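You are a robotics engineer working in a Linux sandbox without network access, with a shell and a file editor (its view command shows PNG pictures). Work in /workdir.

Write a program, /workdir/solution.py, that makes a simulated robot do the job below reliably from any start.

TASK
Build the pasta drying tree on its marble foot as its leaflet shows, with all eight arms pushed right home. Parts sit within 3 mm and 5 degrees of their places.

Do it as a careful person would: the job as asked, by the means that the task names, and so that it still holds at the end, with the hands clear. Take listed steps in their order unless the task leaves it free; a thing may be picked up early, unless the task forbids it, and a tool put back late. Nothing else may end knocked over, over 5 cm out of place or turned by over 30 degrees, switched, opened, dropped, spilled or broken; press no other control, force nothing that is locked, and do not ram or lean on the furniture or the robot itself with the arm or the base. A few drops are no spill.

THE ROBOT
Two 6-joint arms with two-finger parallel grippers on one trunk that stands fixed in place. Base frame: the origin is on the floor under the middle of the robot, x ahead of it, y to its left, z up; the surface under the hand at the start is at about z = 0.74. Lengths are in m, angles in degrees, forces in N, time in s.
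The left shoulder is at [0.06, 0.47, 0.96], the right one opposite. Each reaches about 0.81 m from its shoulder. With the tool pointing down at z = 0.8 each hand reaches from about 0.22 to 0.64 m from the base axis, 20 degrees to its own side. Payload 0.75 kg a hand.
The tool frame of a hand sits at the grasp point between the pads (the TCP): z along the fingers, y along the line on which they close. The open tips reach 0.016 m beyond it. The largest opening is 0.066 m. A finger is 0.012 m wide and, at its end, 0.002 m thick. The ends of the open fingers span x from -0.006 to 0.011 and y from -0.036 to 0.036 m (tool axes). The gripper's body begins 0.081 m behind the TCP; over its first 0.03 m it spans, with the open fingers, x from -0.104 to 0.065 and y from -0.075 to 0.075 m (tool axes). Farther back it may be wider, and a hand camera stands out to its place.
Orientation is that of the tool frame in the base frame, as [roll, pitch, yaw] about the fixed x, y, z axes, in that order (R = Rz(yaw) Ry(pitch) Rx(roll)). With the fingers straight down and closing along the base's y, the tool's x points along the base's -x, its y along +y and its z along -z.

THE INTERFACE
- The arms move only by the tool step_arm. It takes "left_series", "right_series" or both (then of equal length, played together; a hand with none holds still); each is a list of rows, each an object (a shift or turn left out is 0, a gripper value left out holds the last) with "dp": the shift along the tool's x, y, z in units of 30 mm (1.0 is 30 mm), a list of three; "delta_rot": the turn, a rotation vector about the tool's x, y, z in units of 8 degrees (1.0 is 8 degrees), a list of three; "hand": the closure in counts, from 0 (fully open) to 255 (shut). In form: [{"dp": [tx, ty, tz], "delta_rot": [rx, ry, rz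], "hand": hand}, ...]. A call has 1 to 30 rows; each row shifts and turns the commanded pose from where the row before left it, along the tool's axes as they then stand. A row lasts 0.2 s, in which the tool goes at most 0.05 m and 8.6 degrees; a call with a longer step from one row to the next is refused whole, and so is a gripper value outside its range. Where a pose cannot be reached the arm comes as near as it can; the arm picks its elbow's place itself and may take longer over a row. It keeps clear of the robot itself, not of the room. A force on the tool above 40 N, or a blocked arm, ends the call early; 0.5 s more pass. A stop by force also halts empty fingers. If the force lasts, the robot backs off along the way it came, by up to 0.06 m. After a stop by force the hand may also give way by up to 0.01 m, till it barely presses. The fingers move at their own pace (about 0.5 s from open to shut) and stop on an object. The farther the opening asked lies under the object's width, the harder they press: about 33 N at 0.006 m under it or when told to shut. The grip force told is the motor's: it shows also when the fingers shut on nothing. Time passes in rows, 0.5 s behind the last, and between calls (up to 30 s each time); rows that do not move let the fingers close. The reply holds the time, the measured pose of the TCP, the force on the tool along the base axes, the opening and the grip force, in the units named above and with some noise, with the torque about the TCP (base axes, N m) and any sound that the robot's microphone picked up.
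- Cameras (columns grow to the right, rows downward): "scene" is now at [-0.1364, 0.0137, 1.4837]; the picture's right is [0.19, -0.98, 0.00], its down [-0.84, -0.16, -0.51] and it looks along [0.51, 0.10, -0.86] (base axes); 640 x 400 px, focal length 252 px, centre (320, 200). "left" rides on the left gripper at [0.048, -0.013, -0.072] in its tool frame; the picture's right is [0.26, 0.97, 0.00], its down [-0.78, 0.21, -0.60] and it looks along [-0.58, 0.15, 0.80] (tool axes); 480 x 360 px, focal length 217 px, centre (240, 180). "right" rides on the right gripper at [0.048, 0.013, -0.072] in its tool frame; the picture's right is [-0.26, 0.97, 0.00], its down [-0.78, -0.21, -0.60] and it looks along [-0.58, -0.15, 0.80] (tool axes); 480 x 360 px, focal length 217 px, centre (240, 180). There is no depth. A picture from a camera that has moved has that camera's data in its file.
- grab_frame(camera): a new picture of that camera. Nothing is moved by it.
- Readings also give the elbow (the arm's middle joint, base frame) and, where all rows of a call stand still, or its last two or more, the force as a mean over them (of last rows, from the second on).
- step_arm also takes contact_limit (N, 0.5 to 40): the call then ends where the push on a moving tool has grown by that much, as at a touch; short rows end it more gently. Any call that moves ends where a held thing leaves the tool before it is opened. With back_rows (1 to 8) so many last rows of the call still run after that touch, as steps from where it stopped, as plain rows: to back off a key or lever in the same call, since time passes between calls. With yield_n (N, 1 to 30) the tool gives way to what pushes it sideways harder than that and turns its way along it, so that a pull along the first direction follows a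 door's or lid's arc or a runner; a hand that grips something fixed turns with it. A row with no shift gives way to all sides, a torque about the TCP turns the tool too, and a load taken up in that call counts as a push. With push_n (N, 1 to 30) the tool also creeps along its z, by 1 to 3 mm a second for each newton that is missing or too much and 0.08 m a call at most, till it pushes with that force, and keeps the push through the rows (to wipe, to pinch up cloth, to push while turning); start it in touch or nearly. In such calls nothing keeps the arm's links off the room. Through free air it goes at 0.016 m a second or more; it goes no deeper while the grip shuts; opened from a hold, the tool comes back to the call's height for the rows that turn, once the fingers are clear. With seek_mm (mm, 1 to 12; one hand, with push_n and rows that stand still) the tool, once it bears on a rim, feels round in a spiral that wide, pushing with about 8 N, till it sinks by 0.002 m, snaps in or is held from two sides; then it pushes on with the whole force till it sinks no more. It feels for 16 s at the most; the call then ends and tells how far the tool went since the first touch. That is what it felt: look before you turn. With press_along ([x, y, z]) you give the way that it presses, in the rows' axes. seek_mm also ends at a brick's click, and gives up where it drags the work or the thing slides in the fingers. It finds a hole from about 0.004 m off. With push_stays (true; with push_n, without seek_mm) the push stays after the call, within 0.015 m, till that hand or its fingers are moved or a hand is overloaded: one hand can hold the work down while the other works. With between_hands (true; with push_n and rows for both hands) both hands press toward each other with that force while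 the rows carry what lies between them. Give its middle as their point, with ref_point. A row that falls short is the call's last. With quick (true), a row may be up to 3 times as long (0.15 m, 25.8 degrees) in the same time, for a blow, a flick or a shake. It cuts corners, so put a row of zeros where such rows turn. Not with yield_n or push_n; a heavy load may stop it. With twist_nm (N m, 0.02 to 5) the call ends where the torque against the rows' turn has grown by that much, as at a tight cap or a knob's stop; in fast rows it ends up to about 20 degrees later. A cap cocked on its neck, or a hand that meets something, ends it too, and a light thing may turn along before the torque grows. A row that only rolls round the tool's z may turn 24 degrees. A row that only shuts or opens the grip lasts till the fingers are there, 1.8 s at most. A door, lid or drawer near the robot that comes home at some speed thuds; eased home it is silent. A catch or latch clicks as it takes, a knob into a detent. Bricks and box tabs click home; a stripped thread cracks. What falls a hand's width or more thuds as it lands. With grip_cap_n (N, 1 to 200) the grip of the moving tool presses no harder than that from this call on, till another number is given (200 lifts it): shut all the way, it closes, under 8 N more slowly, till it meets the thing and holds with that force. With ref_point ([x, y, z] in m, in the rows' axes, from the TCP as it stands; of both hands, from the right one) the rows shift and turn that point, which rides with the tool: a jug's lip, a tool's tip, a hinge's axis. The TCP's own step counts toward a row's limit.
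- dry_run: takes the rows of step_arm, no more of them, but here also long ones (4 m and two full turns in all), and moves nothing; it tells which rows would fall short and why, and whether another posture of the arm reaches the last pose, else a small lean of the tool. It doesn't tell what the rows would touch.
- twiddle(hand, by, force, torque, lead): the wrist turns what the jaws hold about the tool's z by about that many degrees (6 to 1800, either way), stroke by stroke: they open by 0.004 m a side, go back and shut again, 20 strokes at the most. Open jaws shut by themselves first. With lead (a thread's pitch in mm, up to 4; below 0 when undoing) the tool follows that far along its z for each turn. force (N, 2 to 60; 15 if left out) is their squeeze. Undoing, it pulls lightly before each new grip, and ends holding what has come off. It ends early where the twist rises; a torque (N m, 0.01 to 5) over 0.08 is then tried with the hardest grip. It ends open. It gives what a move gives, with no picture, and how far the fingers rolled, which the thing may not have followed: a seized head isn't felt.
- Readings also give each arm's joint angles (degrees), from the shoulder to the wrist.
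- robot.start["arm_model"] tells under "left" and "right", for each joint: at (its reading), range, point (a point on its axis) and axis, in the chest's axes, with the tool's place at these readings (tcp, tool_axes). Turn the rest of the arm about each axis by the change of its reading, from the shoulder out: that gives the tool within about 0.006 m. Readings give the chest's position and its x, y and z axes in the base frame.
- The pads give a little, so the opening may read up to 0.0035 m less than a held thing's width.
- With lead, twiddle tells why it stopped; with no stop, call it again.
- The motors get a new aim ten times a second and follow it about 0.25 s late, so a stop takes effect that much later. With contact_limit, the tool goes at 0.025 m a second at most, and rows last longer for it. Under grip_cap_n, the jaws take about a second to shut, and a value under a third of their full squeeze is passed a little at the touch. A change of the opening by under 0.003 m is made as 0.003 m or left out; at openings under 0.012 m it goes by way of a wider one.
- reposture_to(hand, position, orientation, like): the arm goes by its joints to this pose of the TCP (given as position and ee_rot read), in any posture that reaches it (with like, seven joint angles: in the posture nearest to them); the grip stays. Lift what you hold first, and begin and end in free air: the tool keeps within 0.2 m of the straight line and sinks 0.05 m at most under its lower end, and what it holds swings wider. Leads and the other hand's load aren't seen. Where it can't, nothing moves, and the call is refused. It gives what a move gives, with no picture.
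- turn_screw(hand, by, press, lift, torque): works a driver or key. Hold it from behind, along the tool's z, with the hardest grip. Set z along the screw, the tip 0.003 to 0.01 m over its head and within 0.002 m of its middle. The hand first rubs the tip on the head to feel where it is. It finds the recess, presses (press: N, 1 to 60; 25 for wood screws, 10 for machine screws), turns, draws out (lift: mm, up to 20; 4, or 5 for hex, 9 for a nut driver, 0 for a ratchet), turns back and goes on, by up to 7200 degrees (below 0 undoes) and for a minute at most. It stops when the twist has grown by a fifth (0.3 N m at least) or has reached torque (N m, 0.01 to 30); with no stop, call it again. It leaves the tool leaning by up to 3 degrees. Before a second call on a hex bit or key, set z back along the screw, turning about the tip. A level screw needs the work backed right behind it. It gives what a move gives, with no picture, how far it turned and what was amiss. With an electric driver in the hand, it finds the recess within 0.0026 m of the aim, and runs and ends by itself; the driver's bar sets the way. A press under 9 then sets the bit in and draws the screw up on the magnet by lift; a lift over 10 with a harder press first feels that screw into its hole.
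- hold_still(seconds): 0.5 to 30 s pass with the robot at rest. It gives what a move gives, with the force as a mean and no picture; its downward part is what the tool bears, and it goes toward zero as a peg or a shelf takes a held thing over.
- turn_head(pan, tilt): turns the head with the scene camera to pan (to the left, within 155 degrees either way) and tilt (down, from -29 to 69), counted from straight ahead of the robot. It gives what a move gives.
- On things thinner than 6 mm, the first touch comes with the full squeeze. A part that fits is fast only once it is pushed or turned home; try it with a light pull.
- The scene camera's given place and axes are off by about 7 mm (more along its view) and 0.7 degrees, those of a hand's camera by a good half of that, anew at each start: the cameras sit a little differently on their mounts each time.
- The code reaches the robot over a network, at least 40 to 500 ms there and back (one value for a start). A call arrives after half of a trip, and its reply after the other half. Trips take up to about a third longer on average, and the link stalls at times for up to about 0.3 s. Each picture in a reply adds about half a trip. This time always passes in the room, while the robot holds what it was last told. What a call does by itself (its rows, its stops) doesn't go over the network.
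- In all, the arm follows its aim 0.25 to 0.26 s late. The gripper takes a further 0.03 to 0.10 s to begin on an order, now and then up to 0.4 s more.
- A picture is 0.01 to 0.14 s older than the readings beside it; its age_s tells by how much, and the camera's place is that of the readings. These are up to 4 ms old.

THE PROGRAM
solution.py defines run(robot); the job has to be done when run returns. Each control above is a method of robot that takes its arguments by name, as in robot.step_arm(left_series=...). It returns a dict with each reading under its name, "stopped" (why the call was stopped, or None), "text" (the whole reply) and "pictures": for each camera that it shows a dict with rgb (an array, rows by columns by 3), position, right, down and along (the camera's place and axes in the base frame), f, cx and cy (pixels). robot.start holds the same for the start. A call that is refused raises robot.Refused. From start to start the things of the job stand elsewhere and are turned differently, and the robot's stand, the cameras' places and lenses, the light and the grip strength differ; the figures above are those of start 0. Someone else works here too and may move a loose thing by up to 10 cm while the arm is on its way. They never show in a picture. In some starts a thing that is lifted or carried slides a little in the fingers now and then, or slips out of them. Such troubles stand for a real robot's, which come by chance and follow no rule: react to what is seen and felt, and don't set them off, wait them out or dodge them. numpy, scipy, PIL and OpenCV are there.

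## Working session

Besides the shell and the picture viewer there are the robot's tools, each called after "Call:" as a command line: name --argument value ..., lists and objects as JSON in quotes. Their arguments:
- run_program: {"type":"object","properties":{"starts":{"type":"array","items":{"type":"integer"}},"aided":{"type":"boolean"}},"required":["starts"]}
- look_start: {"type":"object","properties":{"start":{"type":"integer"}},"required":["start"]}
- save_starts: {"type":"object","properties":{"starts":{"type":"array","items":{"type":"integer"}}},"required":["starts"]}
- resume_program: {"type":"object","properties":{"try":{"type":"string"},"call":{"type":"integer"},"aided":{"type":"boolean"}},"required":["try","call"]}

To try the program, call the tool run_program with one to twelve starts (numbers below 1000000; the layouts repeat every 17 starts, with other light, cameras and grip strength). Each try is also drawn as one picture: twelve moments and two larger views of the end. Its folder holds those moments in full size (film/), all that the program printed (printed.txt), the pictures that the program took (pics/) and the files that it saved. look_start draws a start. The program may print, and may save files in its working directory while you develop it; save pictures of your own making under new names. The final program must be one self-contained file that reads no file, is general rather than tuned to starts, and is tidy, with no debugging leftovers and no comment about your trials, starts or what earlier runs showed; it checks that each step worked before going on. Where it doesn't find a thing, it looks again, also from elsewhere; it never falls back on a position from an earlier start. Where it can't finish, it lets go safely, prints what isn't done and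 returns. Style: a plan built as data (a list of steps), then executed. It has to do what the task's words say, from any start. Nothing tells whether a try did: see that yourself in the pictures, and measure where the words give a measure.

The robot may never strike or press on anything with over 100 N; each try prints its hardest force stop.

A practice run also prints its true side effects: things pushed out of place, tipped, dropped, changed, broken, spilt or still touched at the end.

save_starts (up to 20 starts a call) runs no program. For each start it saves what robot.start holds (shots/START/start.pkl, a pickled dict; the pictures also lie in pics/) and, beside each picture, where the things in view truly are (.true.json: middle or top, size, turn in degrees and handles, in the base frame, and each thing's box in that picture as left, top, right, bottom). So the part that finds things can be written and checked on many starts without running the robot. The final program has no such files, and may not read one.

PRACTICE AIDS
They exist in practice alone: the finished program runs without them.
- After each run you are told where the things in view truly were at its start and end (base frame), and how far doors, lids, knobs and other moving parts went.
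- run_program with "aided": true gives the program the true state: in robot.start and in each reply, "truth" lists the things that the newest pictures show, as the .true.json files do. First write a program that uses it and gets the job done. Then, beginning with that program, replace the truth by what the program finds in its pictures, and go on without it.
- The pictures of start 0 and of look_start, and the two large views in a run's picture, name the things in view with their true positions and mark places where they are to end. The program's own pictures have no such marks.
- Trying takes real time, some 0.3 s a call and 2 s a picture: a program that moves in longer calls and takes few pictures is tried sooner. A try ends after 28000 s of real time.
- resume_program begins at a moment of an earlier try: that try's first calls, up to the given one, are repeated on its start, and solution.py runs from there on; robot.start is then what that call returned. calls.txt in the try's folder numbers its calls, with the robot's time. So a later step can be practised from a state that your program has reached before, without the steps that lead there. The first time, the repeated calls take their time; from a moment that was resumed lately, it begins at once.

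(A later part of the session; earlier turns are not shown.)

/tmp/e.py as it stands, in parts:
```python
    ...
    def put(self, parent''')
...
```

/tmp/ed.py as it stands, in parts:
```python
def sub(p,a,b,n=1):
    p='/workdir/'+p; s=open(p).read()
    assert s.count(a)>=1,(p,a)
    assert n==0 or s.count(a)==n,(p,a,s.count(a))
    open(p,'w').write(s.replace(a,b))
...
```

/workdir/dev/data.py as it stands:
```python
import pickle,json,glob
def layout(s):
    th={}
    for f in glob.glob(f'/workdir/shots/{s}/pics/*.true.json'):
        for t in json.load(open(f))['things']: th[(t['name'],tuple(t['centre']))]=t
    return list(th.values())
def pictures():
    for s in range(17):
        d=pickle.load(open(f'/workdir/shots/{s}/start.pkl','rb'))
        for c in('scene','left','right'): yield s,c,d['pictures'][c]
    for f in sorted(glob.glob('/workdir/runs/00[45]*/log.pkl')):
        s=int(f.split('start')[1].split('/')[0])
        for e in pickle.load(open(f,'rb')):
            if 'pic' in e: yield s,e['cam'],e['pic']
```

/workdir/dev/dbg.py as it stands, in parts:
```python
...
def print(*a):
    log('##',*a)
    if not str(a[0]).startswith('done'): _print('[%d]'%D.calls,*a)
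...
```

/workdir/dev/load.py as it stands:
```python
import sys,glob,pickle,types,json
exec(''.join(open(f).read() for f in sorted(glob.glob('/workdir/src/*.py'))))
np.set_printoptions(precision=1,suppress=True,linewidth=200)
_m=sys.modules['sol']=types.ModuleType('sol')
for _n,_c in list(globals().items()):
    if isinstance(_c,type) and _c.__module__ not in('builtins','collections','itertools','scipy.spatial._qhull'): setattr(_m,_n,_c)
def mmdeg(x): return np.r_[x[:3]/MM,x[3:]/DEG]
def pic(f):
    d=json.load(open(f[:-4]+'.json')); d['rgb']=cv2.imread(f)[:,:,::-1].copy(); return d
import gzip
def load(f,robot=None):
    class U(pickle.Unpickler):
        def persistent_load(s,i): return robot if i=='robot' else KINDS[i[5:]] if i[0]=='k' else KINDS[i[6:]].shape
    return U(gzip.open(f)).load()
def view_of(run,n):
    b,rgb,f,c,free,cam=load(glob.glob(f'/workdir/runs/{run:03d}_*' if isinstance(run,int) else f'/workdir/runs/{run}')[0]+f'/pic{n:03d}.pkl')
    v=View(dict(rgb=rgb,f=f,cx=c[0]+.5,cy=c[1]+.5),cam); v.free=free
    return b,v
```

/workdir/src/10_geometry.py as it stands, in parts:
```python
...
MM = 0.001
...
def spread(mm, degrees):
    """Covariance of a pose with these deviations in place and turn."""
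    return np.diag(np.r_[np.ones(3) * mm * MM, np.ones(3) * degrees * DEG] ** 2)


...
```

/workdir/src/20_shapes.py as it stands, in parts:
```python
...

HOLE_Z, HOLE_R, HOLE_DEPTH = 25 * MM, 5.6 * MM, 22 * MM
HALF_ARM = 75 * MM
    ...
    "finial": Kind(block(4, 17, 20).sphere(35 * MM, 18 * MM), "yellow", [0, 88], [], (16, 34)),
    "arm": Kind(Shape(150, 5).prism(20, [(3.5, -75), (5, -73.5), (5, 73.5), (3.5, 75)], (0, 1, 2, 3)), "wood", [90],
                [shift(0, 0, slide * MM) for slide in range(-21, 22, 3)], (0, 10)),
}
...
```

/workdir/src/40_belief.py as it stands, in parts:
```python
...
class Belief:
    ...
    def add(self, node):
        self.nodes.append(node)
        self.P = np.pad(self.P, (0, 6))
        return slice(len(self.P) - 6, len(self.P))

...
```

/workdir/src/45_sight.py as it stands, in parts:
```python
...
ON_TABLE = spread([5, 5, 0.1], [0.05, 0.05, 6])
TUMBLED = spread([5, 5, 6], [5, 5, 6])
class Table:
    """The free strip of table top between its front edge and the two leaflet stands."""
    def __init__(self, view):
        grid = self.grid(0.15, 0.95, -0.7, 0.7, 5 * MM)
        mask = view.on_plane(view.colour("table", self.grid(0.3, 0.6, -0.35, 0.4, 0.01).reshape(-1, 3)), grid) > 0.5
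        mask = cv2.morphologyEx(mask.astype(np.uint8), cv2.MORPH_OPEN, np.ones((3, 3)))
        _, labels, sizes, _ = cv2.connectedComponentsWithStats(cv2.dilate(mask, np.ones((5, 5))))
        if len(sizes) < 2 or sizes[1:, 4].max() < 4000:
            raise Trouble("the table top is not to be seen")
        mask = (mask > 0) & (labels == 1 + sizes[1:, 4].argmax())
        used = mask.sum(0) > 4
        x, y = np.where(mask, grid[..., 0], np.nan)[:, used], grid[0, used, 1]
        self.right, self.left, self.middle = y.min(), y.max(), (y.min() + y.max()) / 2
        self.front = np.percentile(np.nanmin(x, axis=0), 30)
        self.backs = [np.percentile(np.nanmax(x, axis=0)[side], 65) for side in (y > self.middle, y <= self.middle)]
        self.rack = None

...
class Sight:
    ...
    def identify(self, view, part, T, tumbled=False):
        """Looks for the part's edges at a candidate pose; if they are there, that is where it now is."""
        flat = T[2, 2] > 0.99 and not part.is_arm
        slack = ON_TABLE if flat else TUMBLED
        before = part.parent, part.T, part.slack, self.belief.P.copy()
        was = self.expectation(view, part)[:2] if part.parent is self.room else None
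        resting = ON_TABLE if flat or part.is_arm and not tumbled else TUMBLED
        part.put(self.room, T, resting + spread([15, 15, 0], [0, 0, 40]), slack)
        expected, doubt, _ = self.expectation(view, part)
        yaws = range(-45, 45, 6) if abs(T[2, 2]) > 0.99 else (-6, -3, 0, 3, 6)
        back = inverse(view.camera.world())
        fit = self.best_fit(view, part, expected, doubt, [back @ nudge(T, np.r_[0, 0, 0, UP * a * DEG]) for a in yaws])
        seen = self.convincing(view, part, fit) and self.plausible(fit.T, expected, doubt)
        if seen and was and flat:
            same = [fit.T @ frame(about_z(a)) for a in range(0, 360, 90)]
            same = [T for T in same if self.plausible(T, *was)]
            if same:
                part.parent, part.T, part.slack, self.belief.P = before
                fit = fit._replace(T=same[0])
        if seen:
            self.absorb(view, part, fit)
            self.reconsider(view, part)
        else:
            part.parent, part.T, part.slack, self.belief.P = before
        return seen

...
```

```bash
cd /workdir && sed -n 1,260p runs/022_start9/log.txt | cut -c1-190
```

```text
[2 2s]  pic 1 left
[2 2s]   calibrate left True [ 40.9 -12.3 -69.5]
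[5 5s]  pic 2 right
[5 5s]   calibrate right True [ 39.5  17.3 -67.5]
[8 8s]  pic 3 scene
[10 12s]  pic 4 right
[10 12s]      ident foot OK 0.93/122 [ 529.1 -199.6  740. ]
[10 12s]      ident arm 1 NO 0.65/133 [ 577.5 -396.2  761.6]
[10 12s]      track arm 1 OK 0.70/125 0.97/119 [-6.6 -0.2 12.   0.8  3.5  0.3]
[10 12s]      reconsider arm 1 [-11.1   6.4  -3.2  -0.2  -0.9   3.5]
[10 12s]      ident arm 1 OK 0.70/125 0.97/119 [ 537.1 -408.1  772.1]
[10 12s]      ident arm 2 NO 0.94/101 [ 610.3 -443.6  762. ]
[10 12s]      ident arm 2 NO 0.81/114 [ 507.3 -410.2  762.2]
[10 12s]      ident arm 2 NO 0.96/104 [ 473.1 -409.5  762.9]
[12 16s]  pic 5 right
[12 16s]      track foot OK 0.99/97 [ 0.2  0.8 -0.8  0.3 -0.2  0. ]
[12 16s]      ident column OK 0.93/332 [537.8 -35.4 740. ]
[12 16s]      ident dark hub OK 0.69/205 [576.8 101.  740. ]
[15 25s]  pic 6 left
[15 25s]      track dark hub OK 0.72/308 0.85/308 [  2.5 -10.3  -6.9   2.1  -1.5 -14.1]
[15 25s]      ident spacer OK 0.89/165 [418.1 247.9 740. ]
[15 25s]      ident finial OK 0.79/145 [615.1 306.8 740. ]
[15 25s]      ident arm 2 NO 0.62/154 [594.9 328.6 761.8]
[15 25s]      ident arm 2 NO 0.78/154 [694.  344.6 760.1]
[17 29s]  pic 7 left
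[17 29s]      track column NO 0.84/333 0.86/334 [550.9 -37.9 740. ]
[17 29s]      track dark hub OK 0.74/265 0.75/265 [-18.8  -7.5  -1.9  -1.1   0.5  -0.9]
[17 29s]      track spacer OK 0.99/92 0.99/91 [-13.   -4.5  -0.9  -0.6   0.2   0.3]
[17 29s]      track finial OK 0.43/145 0.71/145 [-10.8  -2.6  -0.8  -0.2   0.   -0.2]
[17 29s]      ident teal hub OK 0.86/265 [465.3 108.7 740. ]
[17 29s]      ident arm 2 NO 0.94/83 [624.  -85.8 761.2]
[17 29s]      ident arm 2 NO 0.60/103 [658.3 324.3 760.8]
[20 42s]  pic 8 right
[20 42s]      track arm 1 OK 0.80/164 [ 2.5 -6.4 -0.8 -3.6  1.4 -2.2]
[20 42s]      ident arm 2 OK 0.85/164 [ 606.8 -414.8  761. ]
[20 42s]      ident arm 3 OK 0.73/164 [ 572.6 -411.7  761. ]
[20 42s]      ident arm 4 OK 0.85/164 [ 502.  -408.3  761. ]
[20 42s]      track arm 5 OK 0.68/164 0.79/164 [-0.6  0.6  1.3 -7.4  1.7 -3.3]
[20 42s]      reconsider arm 5 [-1.2  0.6  2.3  3.2  7.5  1.3]
[20 42s]      ident arm 5 OK 0.68/164 0.79/164 [ 467.1 -403.3  762.2]
[20 42s]      ident arm 6 OK 0.74/141 [ 432.7 -404.1  761. ]
[20 42s]      ident arm 7 NO 0.74/121 [ 396.7 -401.   761.7]
[21 42s]  pic 9 right
[21 42s]      track arm 1 OK 0.71/164 0.75/164 [-0.6 -0.1 -0.5  0.5  0.5  0.3]
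[21 42s]      track arm 2 OK 0.77/164 0.79/164 [-0.9  0.1 -0.3 -0.1  0.1 -0.1]
[21 42s]      track arm 3 OK 0.69/164 0.76/164 [-0.1 -0.4 -2.7  0.1  1.9 -0. ]
[21 42s]      track arm 4 OK 0.82/164 [-0.8 -0.1 -0.1 -0.1  0.   0.1]
[21 42s]      track arm 5 OK 0.79/164 0.88/164 [-3.5  0.6  4.6 -5.6 -0.3 -2.1]
[21 42s]      track arm 6 OK 0.69/139 0.89/133 [-4.2  4.2 10.4 -0.8 -1.9 -0.1]
[21 42s]      track arm 7 OK 0.73/162 0.95/164 [  0.5   2.3   6.9 -12.7  12.9  -1.3]
[21 42s]      reconsider arm 7 [-6.6 -0.5  4.2  1.2 13.5 11.9]
[21 42s]      ident arm 7 OK 0.73/162 0.95/164 [ 362.  -395.7  767.6]
[21 42s]      ident arm 8 NO 0.63/156 [ 394.1 -435.9  761.8]
[23 56s]  pic 10 right
[23 56s]      track arm 1 OK 0.87/164 [ 1.3 -0.7 -0.   0.  -2.2  0.3]
[23 56s]      track arm 2 OK 0.84/164 [-0.8 -0.   0.   0.  -0.   0.1]
[23 56s]      track arm 3 OK 0.81/162 [ 0.2  0.3 -0.   0.2  0.2  0.2]
[23 56s]      track arm 4 OK 0.76/164 0.78/164 [-0.1  0.3  0.   0.   0.   0.1]
[23 56s]      track arm 5 OK 0.90/143 [  2.7  -0.7  -6.   -0.2 -18.5   5.4]
[23 56s]      track arm 6 OK 0.93/119 [ 1.7 -1.5 -5.   2.  -1.   0.7]
[23 56s]      track arm 7 OK 0.90/164 0.98/164 [ 1.3  0.4  2.5 -0.9 -7.9  4. ]
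[23 56s]      ident arm 8 OK 0.86/162 [ 396.7 -400.7  761. ]
[23 56s]      track foot OK 0.90/123 [-12.7  -1.9  -7.9   0.3   0.4   0. ]
[23 56s]   workplace [420. -10. 740.] foot [ 530.3 -199.1  740. ] table [330. 705. 705.]
[23 56s] ## done: find the parts
[23 56s]   workplace [420. -10. 740.] foot [ 530.3 -199.1  740. ] table [330. 705. 705.]
[26 67s]  pic 11 left
[26 67s]      track teal hub OK 0.91/269 [-4.2 -3.2  5.4 -0.2  1.9 -1. ]
[27 70s]    settle left 1 [ 1.3 -0.1  1.8 -0.  -0.1  0.3]
[28 70s]  pic 12 left
[28 70s]      track teal hub OK 0.91/265 [-0.8  0.6  0.5  0.1  0.2 -0.1]
[29 71s]    settle left 1 [ 0.9  0.1 -0.1 -0.1 -0.1  0.1]
[31 74s]   GRASPED left teal hub w 55.4 tilt 35 [-0.8 -0.  -0.5 -0.   0.1  0. ] q [-29.  51.  72. -38.  63. 112.]
[32 76s]   SET DOWN teal hub [530. 220. 740.]
[35 89s]  pic 13 left
[35 89s]      track teal hub OK 0.92/216 0.92/216 [-0.3 -0.1  0.2  0.1 -0.3 -0.4]
[36 91s]    settle left 1 [ 0.9  0.8 -1.2  0.1  0.1 -0.1]
[37 92s]    push left [ 2.  -0.   2.1 -0.1 -0.4 -0.2] F [-0.9  1.5  6.3] other [0. 0. 0.] dq10 [ 1 -2  1  3 -2 -1] [-1  1  1  1 -1 -1] off 
[41 97s]  pic 14 left
[41 97s]      track teal hub OK 0.85/266 [-0.9 -0.7 -0.9 -0.3 -0.1  0.1]
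[41 97s] ## done: make room for the tree
[41 97s]   workplace [420. -10. 740.] foot [ 530.1 -199.5  740. ] table [330. 705. 705.]
[44 108s]  pic 15 left
[44 108s]      track column OK 0.86/166 [ 4.8 -3.3  3.  -0.3  0.7  1.7]
[45 110s]    settle left 1 [-0.7 -0.7  1.  -0.1 -0.1  0. ]
[46 110s]  pic 16 left
[46 110s]      track column OK 0.81/157 [ 0.2 -0.3 -0.4 -0.1  0.1  0.2]
[48 114s]    settle left 2 [ 0.3 -0.   0.2 -0.   0.1 -0. ]
[48 114s] ## trouble (bring the foot within reach): the left arm can't reach a pose
[48 114s]   workplace [420. -10. 740.] foot [ 529.8 -200.7  740. ] table [330. 705. 705.]
[51 125s]  pic 17 right
[51 125s]      track column OK 0.73/245 0.74/246 [-1.5  3.   3.6  0.5 -0.2  0.6]
[52 128s]    settle right 1 [ 0.8  1.   2.   0.1 -0.2 -0.3]
[53 128s]  pic 18 right
[53 128s]      track column OK 0.82/170 [-0.3 -0.1 -0.6  0.1  0.1 -0.1]
[55 131s]    settle right 2 [ 0.1  0.3  1.   0.1 -0.2  0.2]
[57 134s]   GRASPED right column w 33.3 tilt 45 [-1.2 -0.   0.2 -0.   0.   0. ] q [ 30.  61.  49.  47.  60. -89.]
[58 137s]   SET DOWN column [390. 140. 740.]
[61 146s]  pic 19 right
[61 146s]      track column OK 0.99/94 0.99/94 [-0.4 -0.4  0.1  0.1 -0.4  0. ]
[62 148s]    settle right 1 [-0.1 -0.4 -0.5 -0.3 -0.  -0.1]
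[63 150s]    push right [-0.7  0.2  0.3 -0.1 -0.1  0.3] F [-1.2  2.   5.3] other [0. 0. 0.] dq10 [ 0 -1  2  0 -2 -2] [-1  1  1 -1 -1  1] off 
[67 154s]  pic 20 right
[67 154s]      track column OK 0.89/183 [ 0.6 -0.6 -1.3 -0.1  0.1 -2.8]
[71 165s]  pic 21 right
[71 165s]      track foot OK 0.90/105 [ 2.8 -1.5  1.   0.4 -0.3 -0.3]
[72 167s]    settle right 1 [-0.5 -0.2 -1.1 -0.1  0.2 -0.2]
[73 167s]  pic 22 right
[73 167s]      track foot OK 0.88/97 [ 0.  -0.5 -0.4  0.1  0.  -0.2]
[74 169s]    settle right 1 [ 0.  -0.4 -0.1  0.   0.  -0.4]
[76 172s]   GRASPED right foot w 15.8 tilt 35 [ 0.4 -0.  -0.3 -0.   0.1  0. ] q [ 21.  38.  96.  52.  30. -89.]
[84 197s]  pic 23 left
[84 197s]      track foot NO 0.23/101 0.36/89 [419.4  -9.  740. ]
[84 197s]      ident foot OK 0.96/91 [421.3 -40.4 740. ]
[84 197s] ## trouble (bring the foot within reach): the foot was not seen where it should be
[84 197s]   workplace [420. -10. 740.] foot [421.3 -40.4 740. ] table [330. 705. 705.]
[87 203s]  pic 24 left
[87 203s]      track foot OK 1.00/91 [-1.3 -0.8  0.5 -0.3  0.1 -0.3]
[88 206s]    settle left 1 [-0.9  0.7 -0.3  0.1 -0.1 -0. ]
[89 206s]  pic 25 left
[89 206s]      track foot OK 0.99/82 [-0.2 -0.1 -0.2  0.   0.  -0.2]
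[91 209s]    settle left 2 [ 0.5 -0.  -1.1  0.1 -0.1 -0. ]
[93 212s]   GRASPED left foot w 15.8 tilt 25 [ 0.4  0.   0.3  0.  -0.1 -0. ] q [-51.  52.  63. -19.  47.  52.]
[99 223s]  pic 26 left
[99 223s]      track foot OK 0.97/96 [ 1.8 -2.4 -0.1 -0.2 -0.1 -0.4]
[101 227s]  pic 27 left
[101 227s]      track foot OK 1.00/83 [-1.1 -0.3 -0.1 -0.   0.3 -0.2]
[101 227s] ## done: bring the foot within reach
[105 237s]  pic 28 left
[105 237s]      track column OK 0.90/231 0.92/231 [-10.3  -7.3  -1.3  -0.2   0.5   5.7]
[106 239s]    settle left 1 [-1.5  0.8 -1.1  0.1 -0.2  0. ]
[107 239s]  pic 29 left
[107 239s]      track column OK 0.87/242 [-0.1 -0.   0.5 -0.  -0.1  0. ]
[109 242s]    settle left 2 [-0.  -0.3 -0.6  0.1 -0.1 -0.1]
[111 246s]   GRASPED left column w 33.3 tilt 25 [ 0.5 -0.  -1.3 -0.1  0.3  0. ] q [ -59.   33.   95.   33.   55. -106.]
[115 256s]  pic 30 left
[115 256s]      track column OK 0.99/98 0.99/98 [ 0.1 -0.  -0.5 -0.2 -0.1  0.3]
[115 256s]      track foot OK 0.98/50 [ 0.4 -0.9  0.3 -0.2 -0.1  0.1]
[118 261s]    settle left 3 [-0.7  0.  -1.  -0.1  0.1  0. ]
[119 261s]  pic 31 left
[119 261s]      track column OK 0.97/97 0.98/97 [-0.1  0.1  0.   0.   0.   0. ]
[119 261s]      track foot OK 1.00/31 [ 0.   0.2 -0.1 -0.1 -0.   0.1]
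[123 267s]    settle left 4 [ 0.6  1.1 -0.4  0.3 -0.1  0.3]
[124 269s]    push left [ 0.5  0.1  3.4 -0.1  0.   0.3] F [ 2.  -1.1  6.3] other [-0.1  0.  -0. ] dq10 [ 0 -3 -1  2  3 -5] [ 0  1  1 -1 -1  1] off [-0.5  0.1 12.4]
[125 273s]    rock left [-0.5  0.7  0.6  0.1  0.1  0. ] F [-12.8  14.8   1. ] other [0. 0. 0.] dq10 [ 0 -1  0  0  3  0] [ 1  1 -1 -1  1  1] off [ 0.1 -0.9  9.6]
[126 275s]    push left [-0.7  0.6  0.2 -0.2  0.   0.2] F [ 2.4 -1.8  5. ] other [0. 0. 0.] dq10 [ 0 -3  5 -2 -4  0] [-1  1  1 -1 -1  1] off [ 0.4 -0.8  3.2]
[127 276s]    push left [ 0.1  0.4  3.4 -0.1  0.1  0.2] F [-0.8  2.2  8.1] other [ 0.  -0.   0.1] dq10 [ 1 -4  0  0  3 -2] [ 0  1  1 -1 -1  1] off [-0.2 -0.3 -0.6]
[128 276s]  pic 32 left
[128 276s]      track column OK 0.95/84 0.96/94 [ 0.4 -0.9 -0.2 -0.8 -0.3 -0. ]
[128 276s]      track foot OK 1.00/24 [ 0.2 -0.1 -0.  -0.  -0.   0. ]
[128 276s]   PRESSED column [-0.1  0.6 -0.8  0.8 -0.1  0.1]
[132 281s]  pic 33 left
[132 281s]      track foot OK 1.00/29 [ 0.1 -0.1  0.1 -0.  -0.   0. ]
[132 281s]      track column OK 0.95/228 [-0.3 -0.3  0.2  0.4  0.3 -0.5]
[132 281s]   PROUD column 0.2 [ 0.3  0.1  0.2 -0.5 -0.2 -0.5] foot [407, -8, 760] y-159 t0 | column [407, -8, 838] y111 t0
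[132 281s] ## done: put the column on the foot
[134 285s]  pic 34 left
[134 285s]      track dark hub OK 0.74/258 0.74/258 [-0.6  2.2 -1.1  0.3  0.1 -0.7]
[134 285s]      track dark hub OK 0.91/257 [-0.1  0.1  0.1  0.   0.   0. ]
[134 285s]      reconsider dark hub [-0.   0.   0.   0.   0.  44.8]
[134 285s] ## trouble (put the dark hub on the column): the dark hub is turned another way
[136 291s]  pic 35 left
[136 291s]      track dark hub OK 0.91/267 [ 0.8  1.5 -0.1  0.1  0.1  0.1]
[137 293s]    settle left 1 [ 0.  -0.5  1.2 -0.1 -0.  -0. ]
[138 293s]  pic 36 left
[138 293s]      track dark hub OK 0.85/272 [-0.3  0.1 -0.2 -0.1  0.1 -0. ]
[140 296s]    settle left 2 [-0.1 -0.1  0.7 -0.1 -0.1  0.1]
[142 300s]   GRASPED left dark hub w 55.4 tilt 25 [ 0.9  0.  -0.5  0.   0.2  0. ] q [-38.  56.  59.   9.  41. -14.]
[145 306s]  pic 37 left
[145 306s]      track dark hub OK 0.86/222 0.86/222 [ 0.1  0.2  0.3 -0.2 -0.1 -0.3]
[145 306s]      track column OK 0.97/60 [-0.6 -1.5 -0.  -0.1 -0.  -0.1]
[145 306s]      track foot NO 1.00/14 [415.3 -11.7 740.2]
[146 309s]    settle left 1 [-0.7  1.  -1.   0.4  0.3  0.1]
[147 309s]  pic 38 left
[147 309s]      track dark hub OK 0.87/221 0.87/221 [-0.   0.   0.1 -0.1 -0.   0. ]
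[147 309s]      track column OK 1.00/47 [-0.1 -0.2 -0.2  0.   0.1 -0. ]
[147 309s]      track foot NO 1.00/15 [415.2 -11.7 740.1]
[149 313s]    settle left 2 [-0.   0.3 -0.3  0.1 -0.1 -0.1]
[150 314s]    push left [-0.6  0.1 -1.7  0.2  0.1 -0.1] F [ 0.6 -0.7  4.6] other [-0.1  0.  -0. ] dq10 [0 1 0 0 1 1] [ 0  1  1 -1 -1  1] off [-0.5  0.3  7.3]
[151 316s]    push left [-0.4  0.3 -1.4 -0.1 -0.1 -0.1] F [ 0.  -0.7  4.6] other [0. 0. 0.] dq10 [ 0 -1  5 -1 -5  3] [ 1  1  1 -1 -1  1] off [-0.3  0.4  1.6]
[152 317s]    push left [ 1.3 -1.4  4.4 -0.5 -0.3 -0.1] F [ 5.1 -8.6 11.1] other [0. 0. 0.] dq10 [ 0 -2 -3 -1 -1  2] [ 0  1  1 -1 -1  1] off [ 0.7 -1.8  0.4]
[153 317s]  pic 39 left
[153 317s]      track dark hub OK 0.83/220 0.86/220 [-0.1  0.2  0.   0.7  0.3  0. ]
[153 317s]      track column OK 1.00/44 [ 0.6 -0.3 -0.4 -0.  -0.1 -0. ]
[153 317s]   PRESSED dark hub [ 0.4 -1.   0.8  0.2 -0.1 -0. ]
[157 322s]  pic 40 left
[157 322s]      track column OK 1.00/44 [ 0.2 -0.3 -0.  -0.  -0.  -0. ]
[157 322s]      track dark hub OK 0.94/267 [ 0.1  0.2  0.1 -0.1 -0.   0.1]
[157 322s]   PROUD dark hub 0.0 [ 0.1  0.1  0.  -0.1 -0.   0.1] foot [407, -8, 760] y-159 t0 | column [407, -8, 838] y111 t0 | dark hub [407, -8, 921] y-159 t0
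[157 322s] ## done: put the dark hub on the column
[159 325s]  pic 41 left
[159 325s]      track dark hub OK 0.91/260 [ 0.1 -0.2  0.7 -0.1 -0.1 -0.2]
[159 325s]      track column OK 1.00/24 [-0. -0. -0. -0.  0.  0.]
[159 325s]      truth foot [407, -8, 760] y-159 t0 | column [407, -8, 838] y111 t0 | dark hub [407, -8, 921] y-159 t0
[160 327s]    settle left 1 [-1.  -0.4 -0.  -0.1  0.1  0.1]
[162 330s]   GRASPED left dark hub w 55.4 tilt 40 [ 1.1  0.   0.4  0.   0.2 -0. ] q [-50.  27.  86. -23.  31.  39.]
[164 338s]   TURNED -35 -34.1 F [ 11.5 -10.4   0.5] [419.3 -10.7 740. ]
[165 340s]   TURNED 2 2.0 F [1.4 0.  0.3] [419.3 -10.7 740. ]
[166 340s]  pic 42 left
[166 340s]      track dark hub OK 0.86/211 0.87/211 [ 0.3  0.1  1.3  0.4 -0.3  0.9]
[169 348s]  pic 43 right
[169 348s]      track arm 7 OK 0.94/127 0.97/120 [-1.9 -5.1 -1.7  8.8 -0.7 -2.4]
[169 348s]      track arm 7 OK 0.95/111 [-0.2 -2.7  0.6  1.7  1.2  0. ]
[169 348s]      reconsider arm 7 [-0.4 -0.1 11.3 -0.2  1.6 -1.3]
[170 350s]    settle right 1 [ 1.6  0.4 -0.9  0.1 -0.4  0.3]
[171 350s]  pic 44 right
[171 350s]      track arm 7 OK 0.94/164 [ 0.3  5.  -2.4  1.3  6.6 -0.6]
[171 350s]      track arm 7 OK 0.90/147 [ 0.2  1.2 -0.9  0.9  4.9 -0.2]
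[171 350s]      reconsider arm 7 [ 0.7  0.6 10.8 -0.1  0.5 -4.9]
[173 354s]    settle right 2 [-0.7  0.3 -0.1  0.2  0.  -0.1]
[175 357s]   GRASPED right arm 7 w 8.3 tilt 34 [ 0.5  0.1  2.4  0.  -0.   0.1] q [ -13.   27.  121.   35.   55. -125.]
[179 369s]  pic 45 right
[179 369s]      track arm 7 OK 0.47/51 0.98/54 [15.1 10.6 -5.7  2.6 -3.8  0.5]
[179 369s]      track dark hub OK 0.75/53 0.75/53 [-4.2  7.2  2.   0.4  0.   0.2]
[179 369s]      track foot OK 1.00/26 [ 0.4  0.6 -0.8 -0.   0.1 -0.1]
[180 372s]    settle right 1 [-0.6 -2.4  0.4 -0.   0.2 -0.2]
[181 372s]  pic 46 left
[181 372s]      track dark hub OK 0.87/211 0.87/211 [ 0.  0. -0.  0. -0. -0.]
[181 372s]      track arm 7 OK 0.98/50 0.98/50 [ 0.4 -1.7  1.9 -1.1  1.6  0. ]
[183 376s]    settle right 1 [-0.5  0.5  1.8 -0.1 -0.2  0.1]
[184 376s]  pic 47 right
[184 376s]      track arm 7 OK 0.91/56 0.93/55 [-0.  -0.2 -0.7  0.2 -0.4 -0. ]
[184 376s]      track foot OK 0.95/37 [ 0.8  0.4  0.6  0.1 -0.  -0.1]
[185 378s]    settle right 1 [ 0.6 -0.2 -0.1  0.  -0.  -0.2]
[186 379s]    push right [-2.1  0.1 -2.7 -0.3  0.4 -0. ] F [ -8.7 -15.5  -1.8] other [ 2.3  2.1 -0.3] dq10 [ 2  2 -1  5  4 -2] [-1  1 -1  1  1 -1] off [ 1.5 -1.3 20.8]
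[187 383s]    rock right [ 0.9  0.7  0.1 -0.2 -0.1  0. ] F [ -4.  -14.3  -0.7] other [-1.2 -1.1  0.1] dq10 [ 0  2 -3 -1  3  0] [ 1  1 -1  1  1 -1] off [-0.4  0.  16.4]
[188 385s]    push right [-0.1  0.1 -0.7 -0.1 -0.2  0. ] F [ -7.  -11.9  -0.5] other [-0.1 -0.1 -0. ] dq10 [ 1  1  1 -5  0  5] [-1  1 -1  1  1 -1] off [ 0.5 -0.1 11.4]
[189 387s]    push right [-2.2 -0.1 -2.9 -0.3  0.1 -0. ] F [ -9.2 -14.9  -0.8] other [1.8 1.1 0.1] dq10 [ 3  2  2 -3  2  6] [-1  1 -1  1  1 -1] off [ 2.3 -1.7  1.3]
[190 387s]  pic 48 right
[190 387s]      track arm 7 OK 0.73/56 0.85/54 [-0.1 -0.  -0.2  0.1 -0.2 -0.1]
[190 387s]   PRESSED arm 7 [ 2.5 -1.8  1.5  0.4 -0.1  0.4]
[194 392s]  pic 49 right
[194 392s]      track dark hub OK 0.86/93 [-0.7  0.6 -0.2  0.1  0.  -0.3]
[194 392s]      track arm 7 OK 0.79/117 0.86/115 [-1.4  0.6  0.9  0.4  0.9 -1.9]
[194 392s]   PROUD arm 7 0.7 [ 1.2 -0.9  0.7  1.3  1.3 -0.7] foot [413, -6, 760] y171 t0 | column [413, -6, 839] y80 t0 | dark hub [414, -7, 923] y170 t0 | d20
[194 392s] ## done: push arm 1 of 4 home in the dark hub
[201 410s]  pic 50 left
[201 410s]      track dark hub OK 0.95/234 [ 2.6  0.7 -0.   0.5 -0.6  2.7]
[201 410s]      track column OK 1.00/30 [ 0.2 -0.2 -0.  -0.  -0.1  0.3]
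[201 410s]      truth foot [413, -6, 760] y171 t0 | column [413, -6, 838] y80 t0 | dark hub [413, -6, 921] y170 t0 | d21
[203 414s]    settle left 2 [ 0.1 -0.1 -0.9  0.2 -0.1 -0. ]
[205 417s]   GRASPED left dark hub w 55.4 tilt 40 [ 0.4 -0.   0.4 -0.1  0.1  0.1] q [-65.  34.  73.  43.  54. -72.]
[208 435s]   TURNED -90 -89.2 F [-5.7  5.   0.3] [421.4  -8.8 739.8]
[209 437s]   TURNED 2 2.0 F [ 6.  -3.8 -0.3] [421.4  -8.8 739.8]
[210 437s]  pic 51 left
[210 437s]      track dark hub OK 0.89/196 0.89/196 [ 0.6  0.6  0.3  0.7 -0.5  2.2]
[212 444s]  pic 52 right
[212 444s]      track arm 8 OK 0.91/152 [-0.8  0.5  3.7  0.2  0.  -0.2]
[212 444s]      track arm 8 OK 0.99/144 [-0.1  2.9  2.1  0.2  0.3 -0. ]
[212 444s]      reconsider arm 8 [-0.   0.  13.2  0.   0.  -0.3]
[213 446s]    settle right 1 [-0.3 -0.4 -2.3  0.1 -0.2  0.1]
[214 446s]  pic 53 right
[214 446s]      track arm 8 OK 0.97/152 [-0.5 -1.2  0.7 -0.1 -0.8  0. ]
[217 450s]    settle right 3 [ 0.6  0.3 -0.6 -0.1 -0.1  0. ]
[219 453s]   GRASPED right arm 8 w 8.6 tilt 25 [ 0.   0.   0.1 -0.   0.2  0. ] q [  -9.   24.  124.   38.   42. -129.]
[223 464s]  pic 54 right
[223 464s]      track arm 8 OK 0.89/44 0.89/46 [ 0.5  0.6 -3.5  1.7 -2.2  0.6]
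[223 464s]      track foot OK 0.97/39 [ 2.   1.2 -0.1 -0.  -0.1 -0.1]
[224 467s]    settle right 1 [-0.3 -1.5 -0.9 -0.3  0.2 -0.3]
[225 467s]  pic 55 left
```

```bash
cd /workdir && cat tools/crop.py | head -30; python - <<'E'
import cv2,numpy as np
ims=[cv2.imread(f'/workdir/runs/022_start9/fit{n:03d}.jpg') for n in (8,43,44,52)]
m=np.vstack([np.hstack(ims[:2]),np.hstack(ims[2:])]); cv2.imwrite('/tmp/m.png',m); print(m.shape)
E
```

```text
import sys,cv2,numpy as np,glob
# crop.py run x0 y0 w h scale cols n...   (coordinates in the 2x overlay)
r=glob.glob('/workdir/runs/%s*'%sys.argv[1])[0]; x,y,w,h=map(int,sys.argv[2:6]); sc=float(sys.argv[6]); cols=int(sys.argv[7]); ims=[]
for n in sys.argv[8:]:
    im=cv2.resize(cv2.imread(r+'/fit%03d.jpg'%int(n))[y:y+h,x:x+w],None,fx=sc,fy=sc,interpolation=cv2.INTER_CUBIC if sc>1 else cv2.INTER_AREA); cv2.putText(im,n,(4,16),0,0.6,(0,255,255),2); ims.append(im)
while len(ims)%cols: ims.append(ims[0]*0)
cv2.imwrite('/tmp/m.png',np.vstack([np.hstack(ims[i:i+cols]) for i in range(0,len(ims),cols)]))
(1440, 1920, 3)
```

View /tmp/m.png

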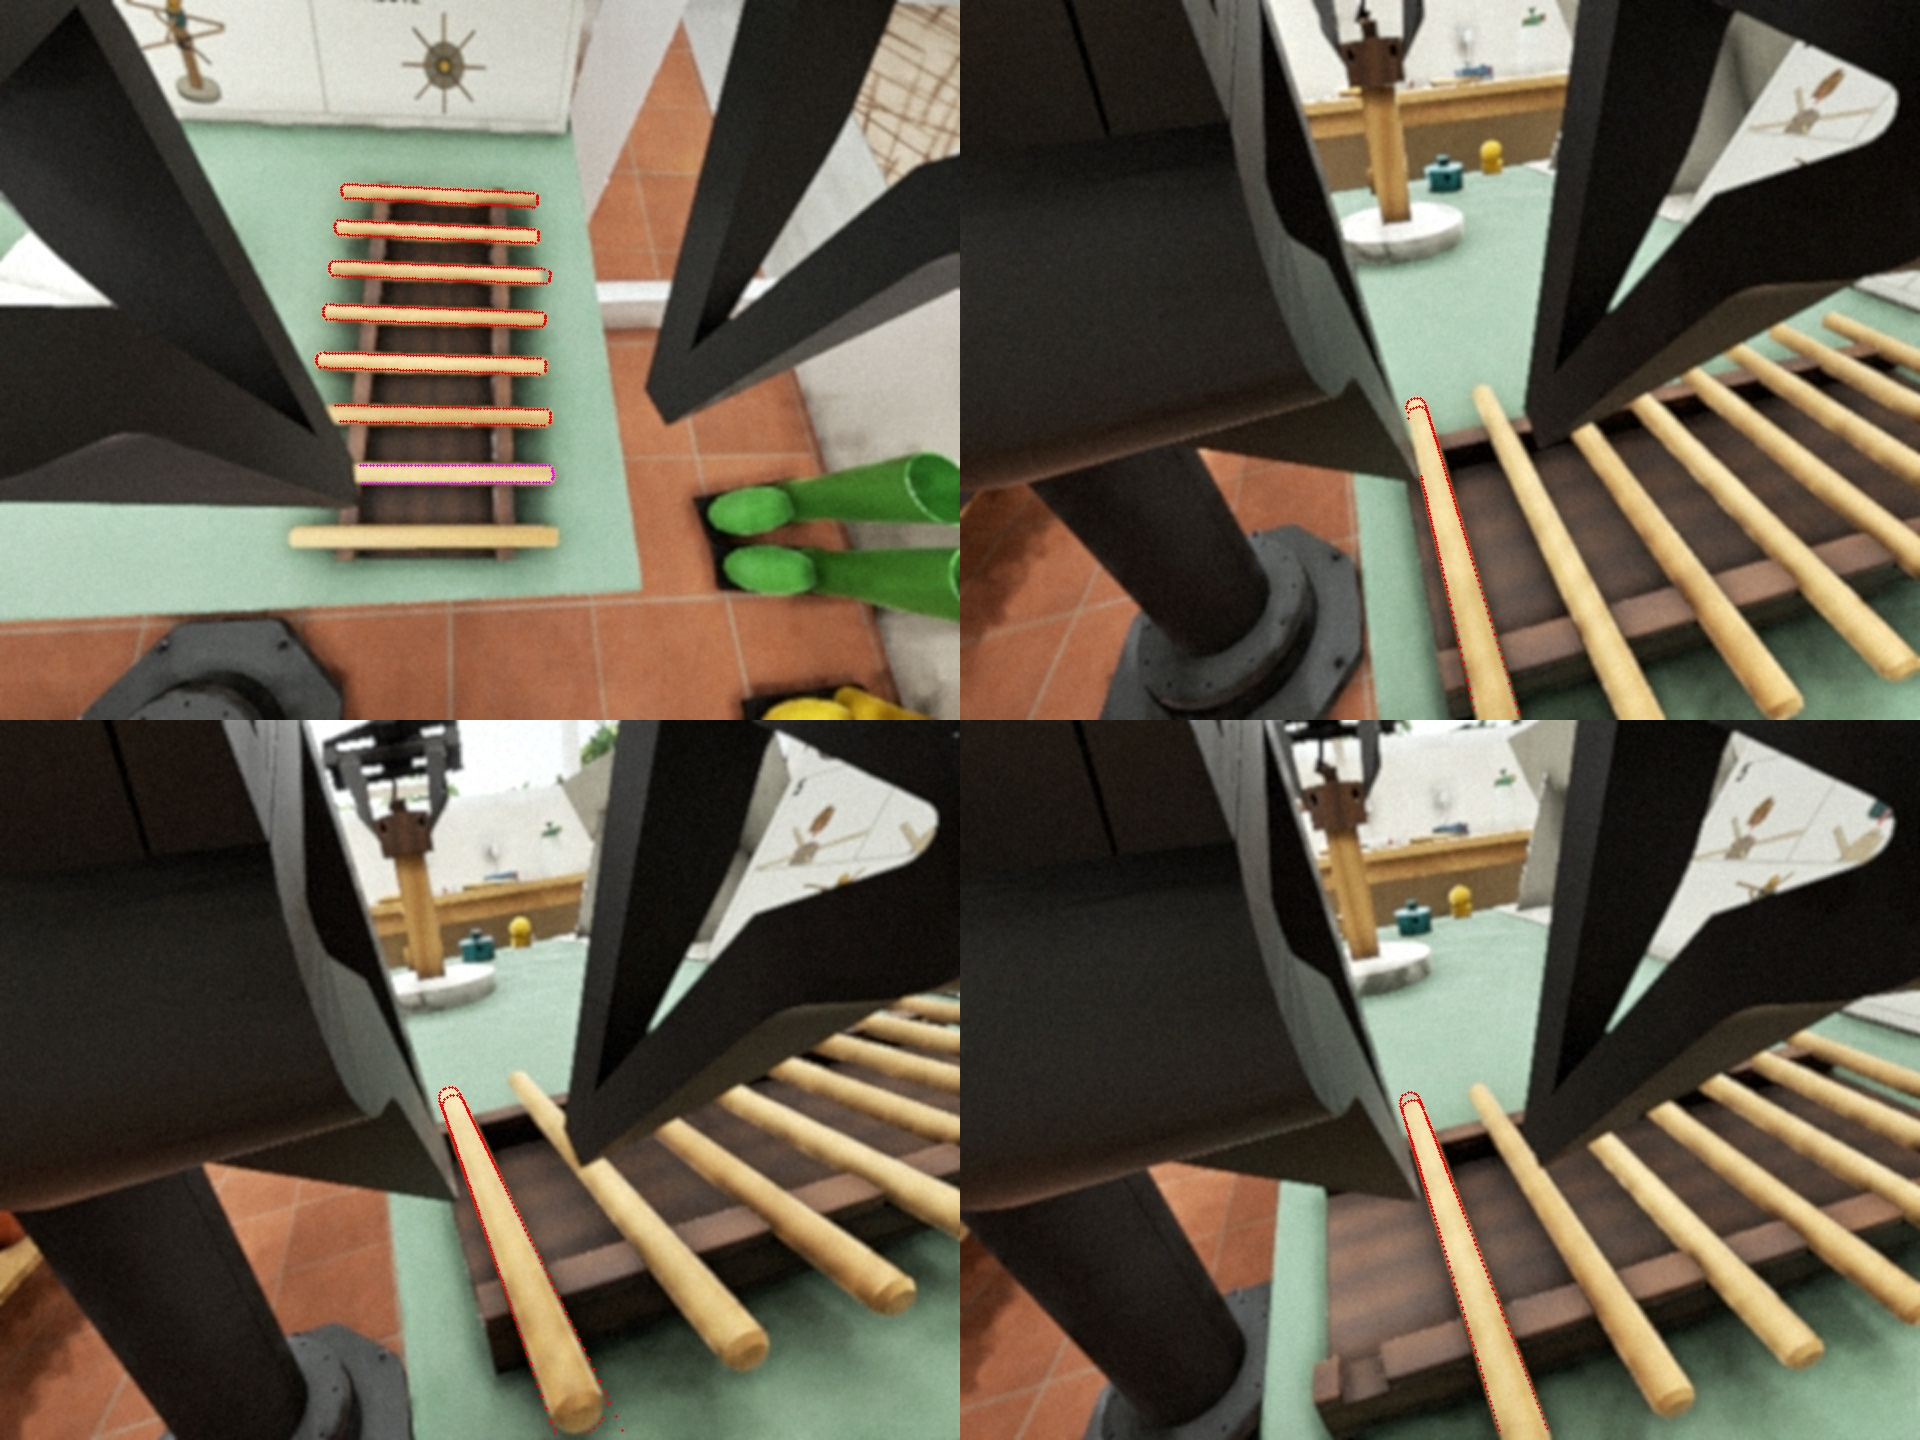

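```bash
cd /workdir && cp -r src /tmp/src_022 && cat tools/ed.py && python - <<'E'
import sys; sys.path.insert(0,'tools')
from ed import *
# shapes
sub('src/20_shapes.py','HOLE_Z, HOLE_R, HOLE_DEPTH = 25 * MM, 5.6 * MM, 22 * MM','HOLE_Z, HOLE_R, HOLE_DEPTH = 25 * MM, 6.1 * MM, 22 * MM')
sub('src/20_shapes.py','[(3.5, -75), (5, -73.5), (5, 73.5), (3.5, 75)], (0, 1, 2, 3)), "wood", [90],\n                [shift','[(3.6, -75), (5.1, -73.5), (5.1, 73.5), (3.6, 75)], (0, 1, 2, 3)), "wood",\n                [90], [shift')
# table
sub('src/45_sight.py','cv2.dilate(mask, np.ones((5, 5))))','cv2.dilate(mask, np.ones((5, 45))))')
sub('src/45_sight.py','''        slack = ON_TABLE if flat else TUMBLED
        before =''','''        slack = ON_TABLE if flat or part.is_arm and not tumbled else TUMBLED
        before =''')
sub('src/45_sight.py','''        resting = ON_TABLE if flat or part.is_arm and not tumbled else TUMBLED
        part.put(self.room, T, resting + spread([15, 15, 0], [0, 0, 40]), slack)''','''        part.put(self.room, T, slack + spread([15, 15, 0], [0, 0, 40]), slack)''')
E
cat > /tmp/t_table.py <<'E'
exec(open('/workdir/dev/load.py').read())
import os
seen=set()
for d in sorted(glob.glob('/workdir/runs/0[12]*_start*'),reverse=True):
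    s=d.split('start')[1]
    if s in seen or not os.path.exists(d+'/pic003.pkl'): continue
    try:
        b,v=view_of(os.path.basename(d),3)
    except Exception as e: continue
    if v.rgb.shape[1]!=640: continue
    seen.add(s); v.camera.tints=()
    t=Table(v); print(d[-12:],np.array([t.front,*t.backs,t.right,t.left,t.middle])/MM)
E
python /tmp/t_table.py
```

```text
def sub(p,a,b,n=1):
    p='/workdir/'+p; s=open(p).read()
    assert s.count(a)>=1,(p,a)
    assert n==0 or s.count(a)==n,(p,a,s.count(a))
    open(p,'w').write(s.replace(a,b))
def between(p,a,b,new):
    p='/workdir/'+p; s=open(p).read()
    assert s.count(a)==1,(p,a,s.count(a)); i=s.index(a); j=s.index(b,i) if b else len(s)
    open(p,'w').write(s[:i]+new+s[j:])
s/022_start9 [ 315.   685.   685.  -530.   325.  -102.5]
s/022_start8 [ 230.  605.  605. -505.  365.  -70.]
s/022_start7 [ 215.  540.  545. -480.  370.  -55.]
s/022_start6 [ 225.  605.  590. -385.  475.   45.]
s/022_start4 [ 270.  650.  650. -455.  415.  -20.]
s/022_start3 [ 210.   545.   530.  -370.   475.    52.5]
s/022_start2 [ 285.  665.  685. -335.  535.  100.]
/022_start10 [ 395.  770.  775. -370.  490.   60.]
s/020_start5 [ 235.   620.   635.  -440.   435.    -2.5]
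s/020_start1 [ 275.  650.  645. -435.  425.   -5.]
s/020_start0 [ 240.  620.  615. -405.  465.   30.]
```

```bash
cd /workdir && grep -h "reconsider arm" runs/022_start*/log.txt | wc -l; for s in 3 4 6 8 9 10; do echo == $s; grep -n "reconsider arm" runs/022_start$s/log.txt | cut -c1-100; done; cat dev/fake.py | head -80
```

```text
36
== 3
== 4
28:[18 42s]      reconsider arm 4 [-0.   0.2 13.7  0.1  0.  -0.8]
54:[28 75s]      reconsider arm 8 [-0.  -0.1  7.5  0.   0.   1.1]
174:[154 380s]      reconsider arm 4 [-0.   0.   5.3 -0.  -0.  -1.5]
179:[156 384s]      reconsider arm 4 [-0.   0.   2.   0.  -0.  -0.2]
223:[205 502s]      reconsider arm 7 [-0.   0.   2.9  0.  -0.  -0.4]
== 6
176:[137 292s]      reconsider arm 8 [-0.  -0.  -4.4 -0.  -0.  -0.9]
222:[181 399s]      reconsider arm 4 [-0.  -0.  -2.8 -0.  -0.  -0.3]
270:[227 506s]      reconsider arm 3 [-0.   0.   2.9 -0.   0.  -0.1]
315:[273 614s]      reconsider arm 1 [-0.   0.   3.5 -0.   0.   0. ]
485:[437 950s]      reconsider arm 5 [-0.  -0.   3.2 -0.   0.  -0. ]
536:[492 1072s]      reconsider arm 6 [-0.  -0.   3.9  0.  -0.  -0.2]
581:[539 1180s]      reconsider arm 7 [-0.  -0.1 -3.5  0.  -0.  -0.5]
586:[541 1182s]      reconsider arm 7 [-0.   0.   6.9 -0.  -0.  -0.1]
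== 8
12:[10 13s]      reconsider arm 2 [ -0.   -0.1 -10.1  -0.   -0.   -0. ]
32:[18 37s]      reconsider arm 5 [ 0.  -0.1  0.  -0.  -0.   0.2]
37:[18 37s]      reconsider arm 8 [ 0.   0.  17.6  0.  -0.  -0.3]
== 9
10:[10 12s]      reconsider arm 1 [-11.1   6.4  -3.2  -0.2  -0.9   3.5]
39:[20 42s]      reconsider arm 5 [-1.2  0.6  2.3  3.2  7.5  1.3]
51:[21 42s]      reconsider arm 7 [-6.6 -0.5  4.2  1.2 13.5 11.9]
204:[169 348s]      reconsider arm 7 [-0.4 -0.1 11.3 -0.2  1.6 -1.3]
209:[171 350s]      reconsider arm 7 [ 0.7  0.6 10.8 -0.1  0.5 -4.9]
250:[212 444s]      reconsider arm 8 [-0.   0.  13.2  0.   0.  -0.3]
292:[259 542s]      reconsider arm 6 [-0.4  0.1  4.4  0.   0.4 -0.4]
337:[307 642s]      reconsider arm 5 [-0.  -0.   5.8 -0.1  0.2  0.4]
342:[309 644s]      reconsider arm 5 [ 0.5  0.1 18.3 -1.7  6.3  0.2]
466:[425 850s]      reconsider arm 4 [-0.  -0.  16.2 -0.  -0.  -0.5]
471:[427 853s]      reconsider arm 4 [ 0.   0.   2.2 -0.   0.   0.1]
538:[483 959s]      reconsider arm 1 [ 0.  -0.2 18.  -0.   0.   0.1]
739:[665 1296s]      reconsider arm 3 [-0.4 -0.1  2.4 -0.   0.3  0.2]
746:[669 1300s]      reconsider arm 3 [ 0.1 -0.2 12.  -0.1  0.2 -0.4]
841:[758 1452s]      reconsider arm 3 [-0.7 -0.1  2.7 -0.   0.3 -0.2]
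== 10
214:[163 332s]      reconsider arm 8 [ 0.  -0.2  5.2  0.  -0.  -1.2]
# offline dry run: ideal kinematics, no vision
import sys,time; sys.path.insert(0,'/workdir/dev')
import glob
exec(''.join(open(f).read() for f in sorted(glob.glob('/workdir/src/*.py'))))
from data import layout,pictures
import pickle
np.set_printoptions(precision=1,suppress=True,linewidth=200)
NAMES={'marble foot':'foot','tall column':'column','dark hub':'dark hub','short spacer':'spacer','teal hub':'teal hub','ball finial':'finial'}
class Fake:
    class Refused(Exception): pass
    def __init__(s):
        s.T={'left':pointing([.27,.1,1.06],0,0),'right':pointing([.31,-.16,1.04],0,0)}; s.w={'left':.066,'right':.066}; s.calls=s.rows=s.pics=0; s.start=s.reply(); s.target=None
    def reply(s):
        r={'stopped':None,'text':''}; s.calls+=1
        for k,T in s.T.items():
            R=T[:3,:3]; r[k+'_position']=T[:3,3]; r[k+'_ee_rot']=[heading([R[2,2],R[2,1]]),-np.arcsin(R[2,0])/DEG,heading(R[:,0])]; r[k+'_grip_width']=s.w[k]; r[k+'_joint angles']=[]
        return r
    def step_arm(s,**kw):
        (k,rows),=kw.items(); k=k.split('_')[0]; s.rows+=len(rows)
        for r in rows:
            if 'dp' in r: s.T[k]=s.T[k]@frame(spin(np.array(r['delta_rot'])*8*DEG),np.array(r['dp'])*.03)
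            if 'hand' in r: s.w[k]=s.target.width if r['hand']==255 else .066*(1-r['hand']/255)
        return s.reply()
    def reposture_to(s,hand,position,orientation,like):
        s.T[hand]=frame(about_z(orientation[2])@about_y(orientation[1])@about_x(orientation[0]),position); return s.reply()
Arm.lag=lambda s,q,w: 0*q
def pic(s,arm): s.robot.pics+=1; return 1
Cell.picture=pic; Sight.track=lambda *a:True; Handler.sees_tip=lambda *a:True; Sight.reconsider=lambda s,v,p:0
def press(s,arm,*a): p=arm.load; arm.push([p.world()@p.end,p.host.world()@p.seat@p.end],p.tip)
Handler.press=press; Handler.check_load=lambda *a:True; Sight.vanished=lambda *a:False
og=Handler.grasp
def grasp(s,arm,part,g,**k):
    s.robot.target=part; T=part.world()@g
    if not part.host: LOG.append('%s:%s t%.0f s%.1f'%(arm.side[0],part.name,180-slope_of(T),arm.strain(T)))
    elif arm.strain(T)>2: LOG.append('hold s%.1f'%arm.strain(T))
    og(s,arm,part,g,**k)
Handler.grasp=grasp
oe=Handler.enter
def enter(s,arm,host,seat):
    oe(s,arm,host,seat); x=arm.strain(arm.pose)
    if x>1: LOG.append('(in s%.1f)'%x)
Handler.enter=enter
FRONT={}
def survey(s):
    d=pickle.load(open(f'/workdir/shots/{S}/start.pkl','rb')); p=d['pictures']['scene']
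    s.head.place(s.room,frame(spin(spin_of(np.c_[p['right'],p['down'],p['along']])),p['position']),spread(1,1)); s.table=Table(View(p,s.head))
    s.table.backs=[max(s.table.backs)-0.005]*2
    for a in s.arms: a.reset(a.parked)
    L=layout(S); n=0; ds=[t for t in L if t['name']=='drying arm']
    rack=[t for t in L if t['name']=='arm rest']; rack=rack[0] if rack else dict(centre=[.57,-.17,0],yaw=-90)
    s.table.rack=frame(about_z(rack['yaw']),rack['centre'][:2]+[TABLE])
    for t in L:
        if t['name'] in NAMES: s.parts[NAMES[t['name']]].put(s.room,frame(about_z(t['yaw']),t['centre'][:2]+[TABLE]),spread(1,1),ON_TABLE)
    for k in range(8): s.parts[f'arm {k+1}'].put(s.room,s.table.rack@shift(0,(k-3.5)*.035,.021)@LYING,spread(1,1),TUMBLED)
    s.workplace=s.best_workplace(); LOG.append('foot %s W %s'%(s.foot.at[:2]/MM,s.workplace[:2]/MM))
PLAN[0]=Step('find',survey,())
_print=print
def print(*a):
    if not str(a[0]).startswith('done'): LOG.append('\n   !! '+' '.join(map(str,a))+'\n')
for S in map(int,sys.argv[1:]):
    LOG=[]; t=time.time(); r=Fake(); run(r); _print(S,'%.0fs calls %d rows %d pics %d'%(time.time()-t,r.calls,r.rows,r.pics),' | '.join(l for l in LOG if not (l.startswith('r:arm') and l[-8:-1]=='t35 s0.')))
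```

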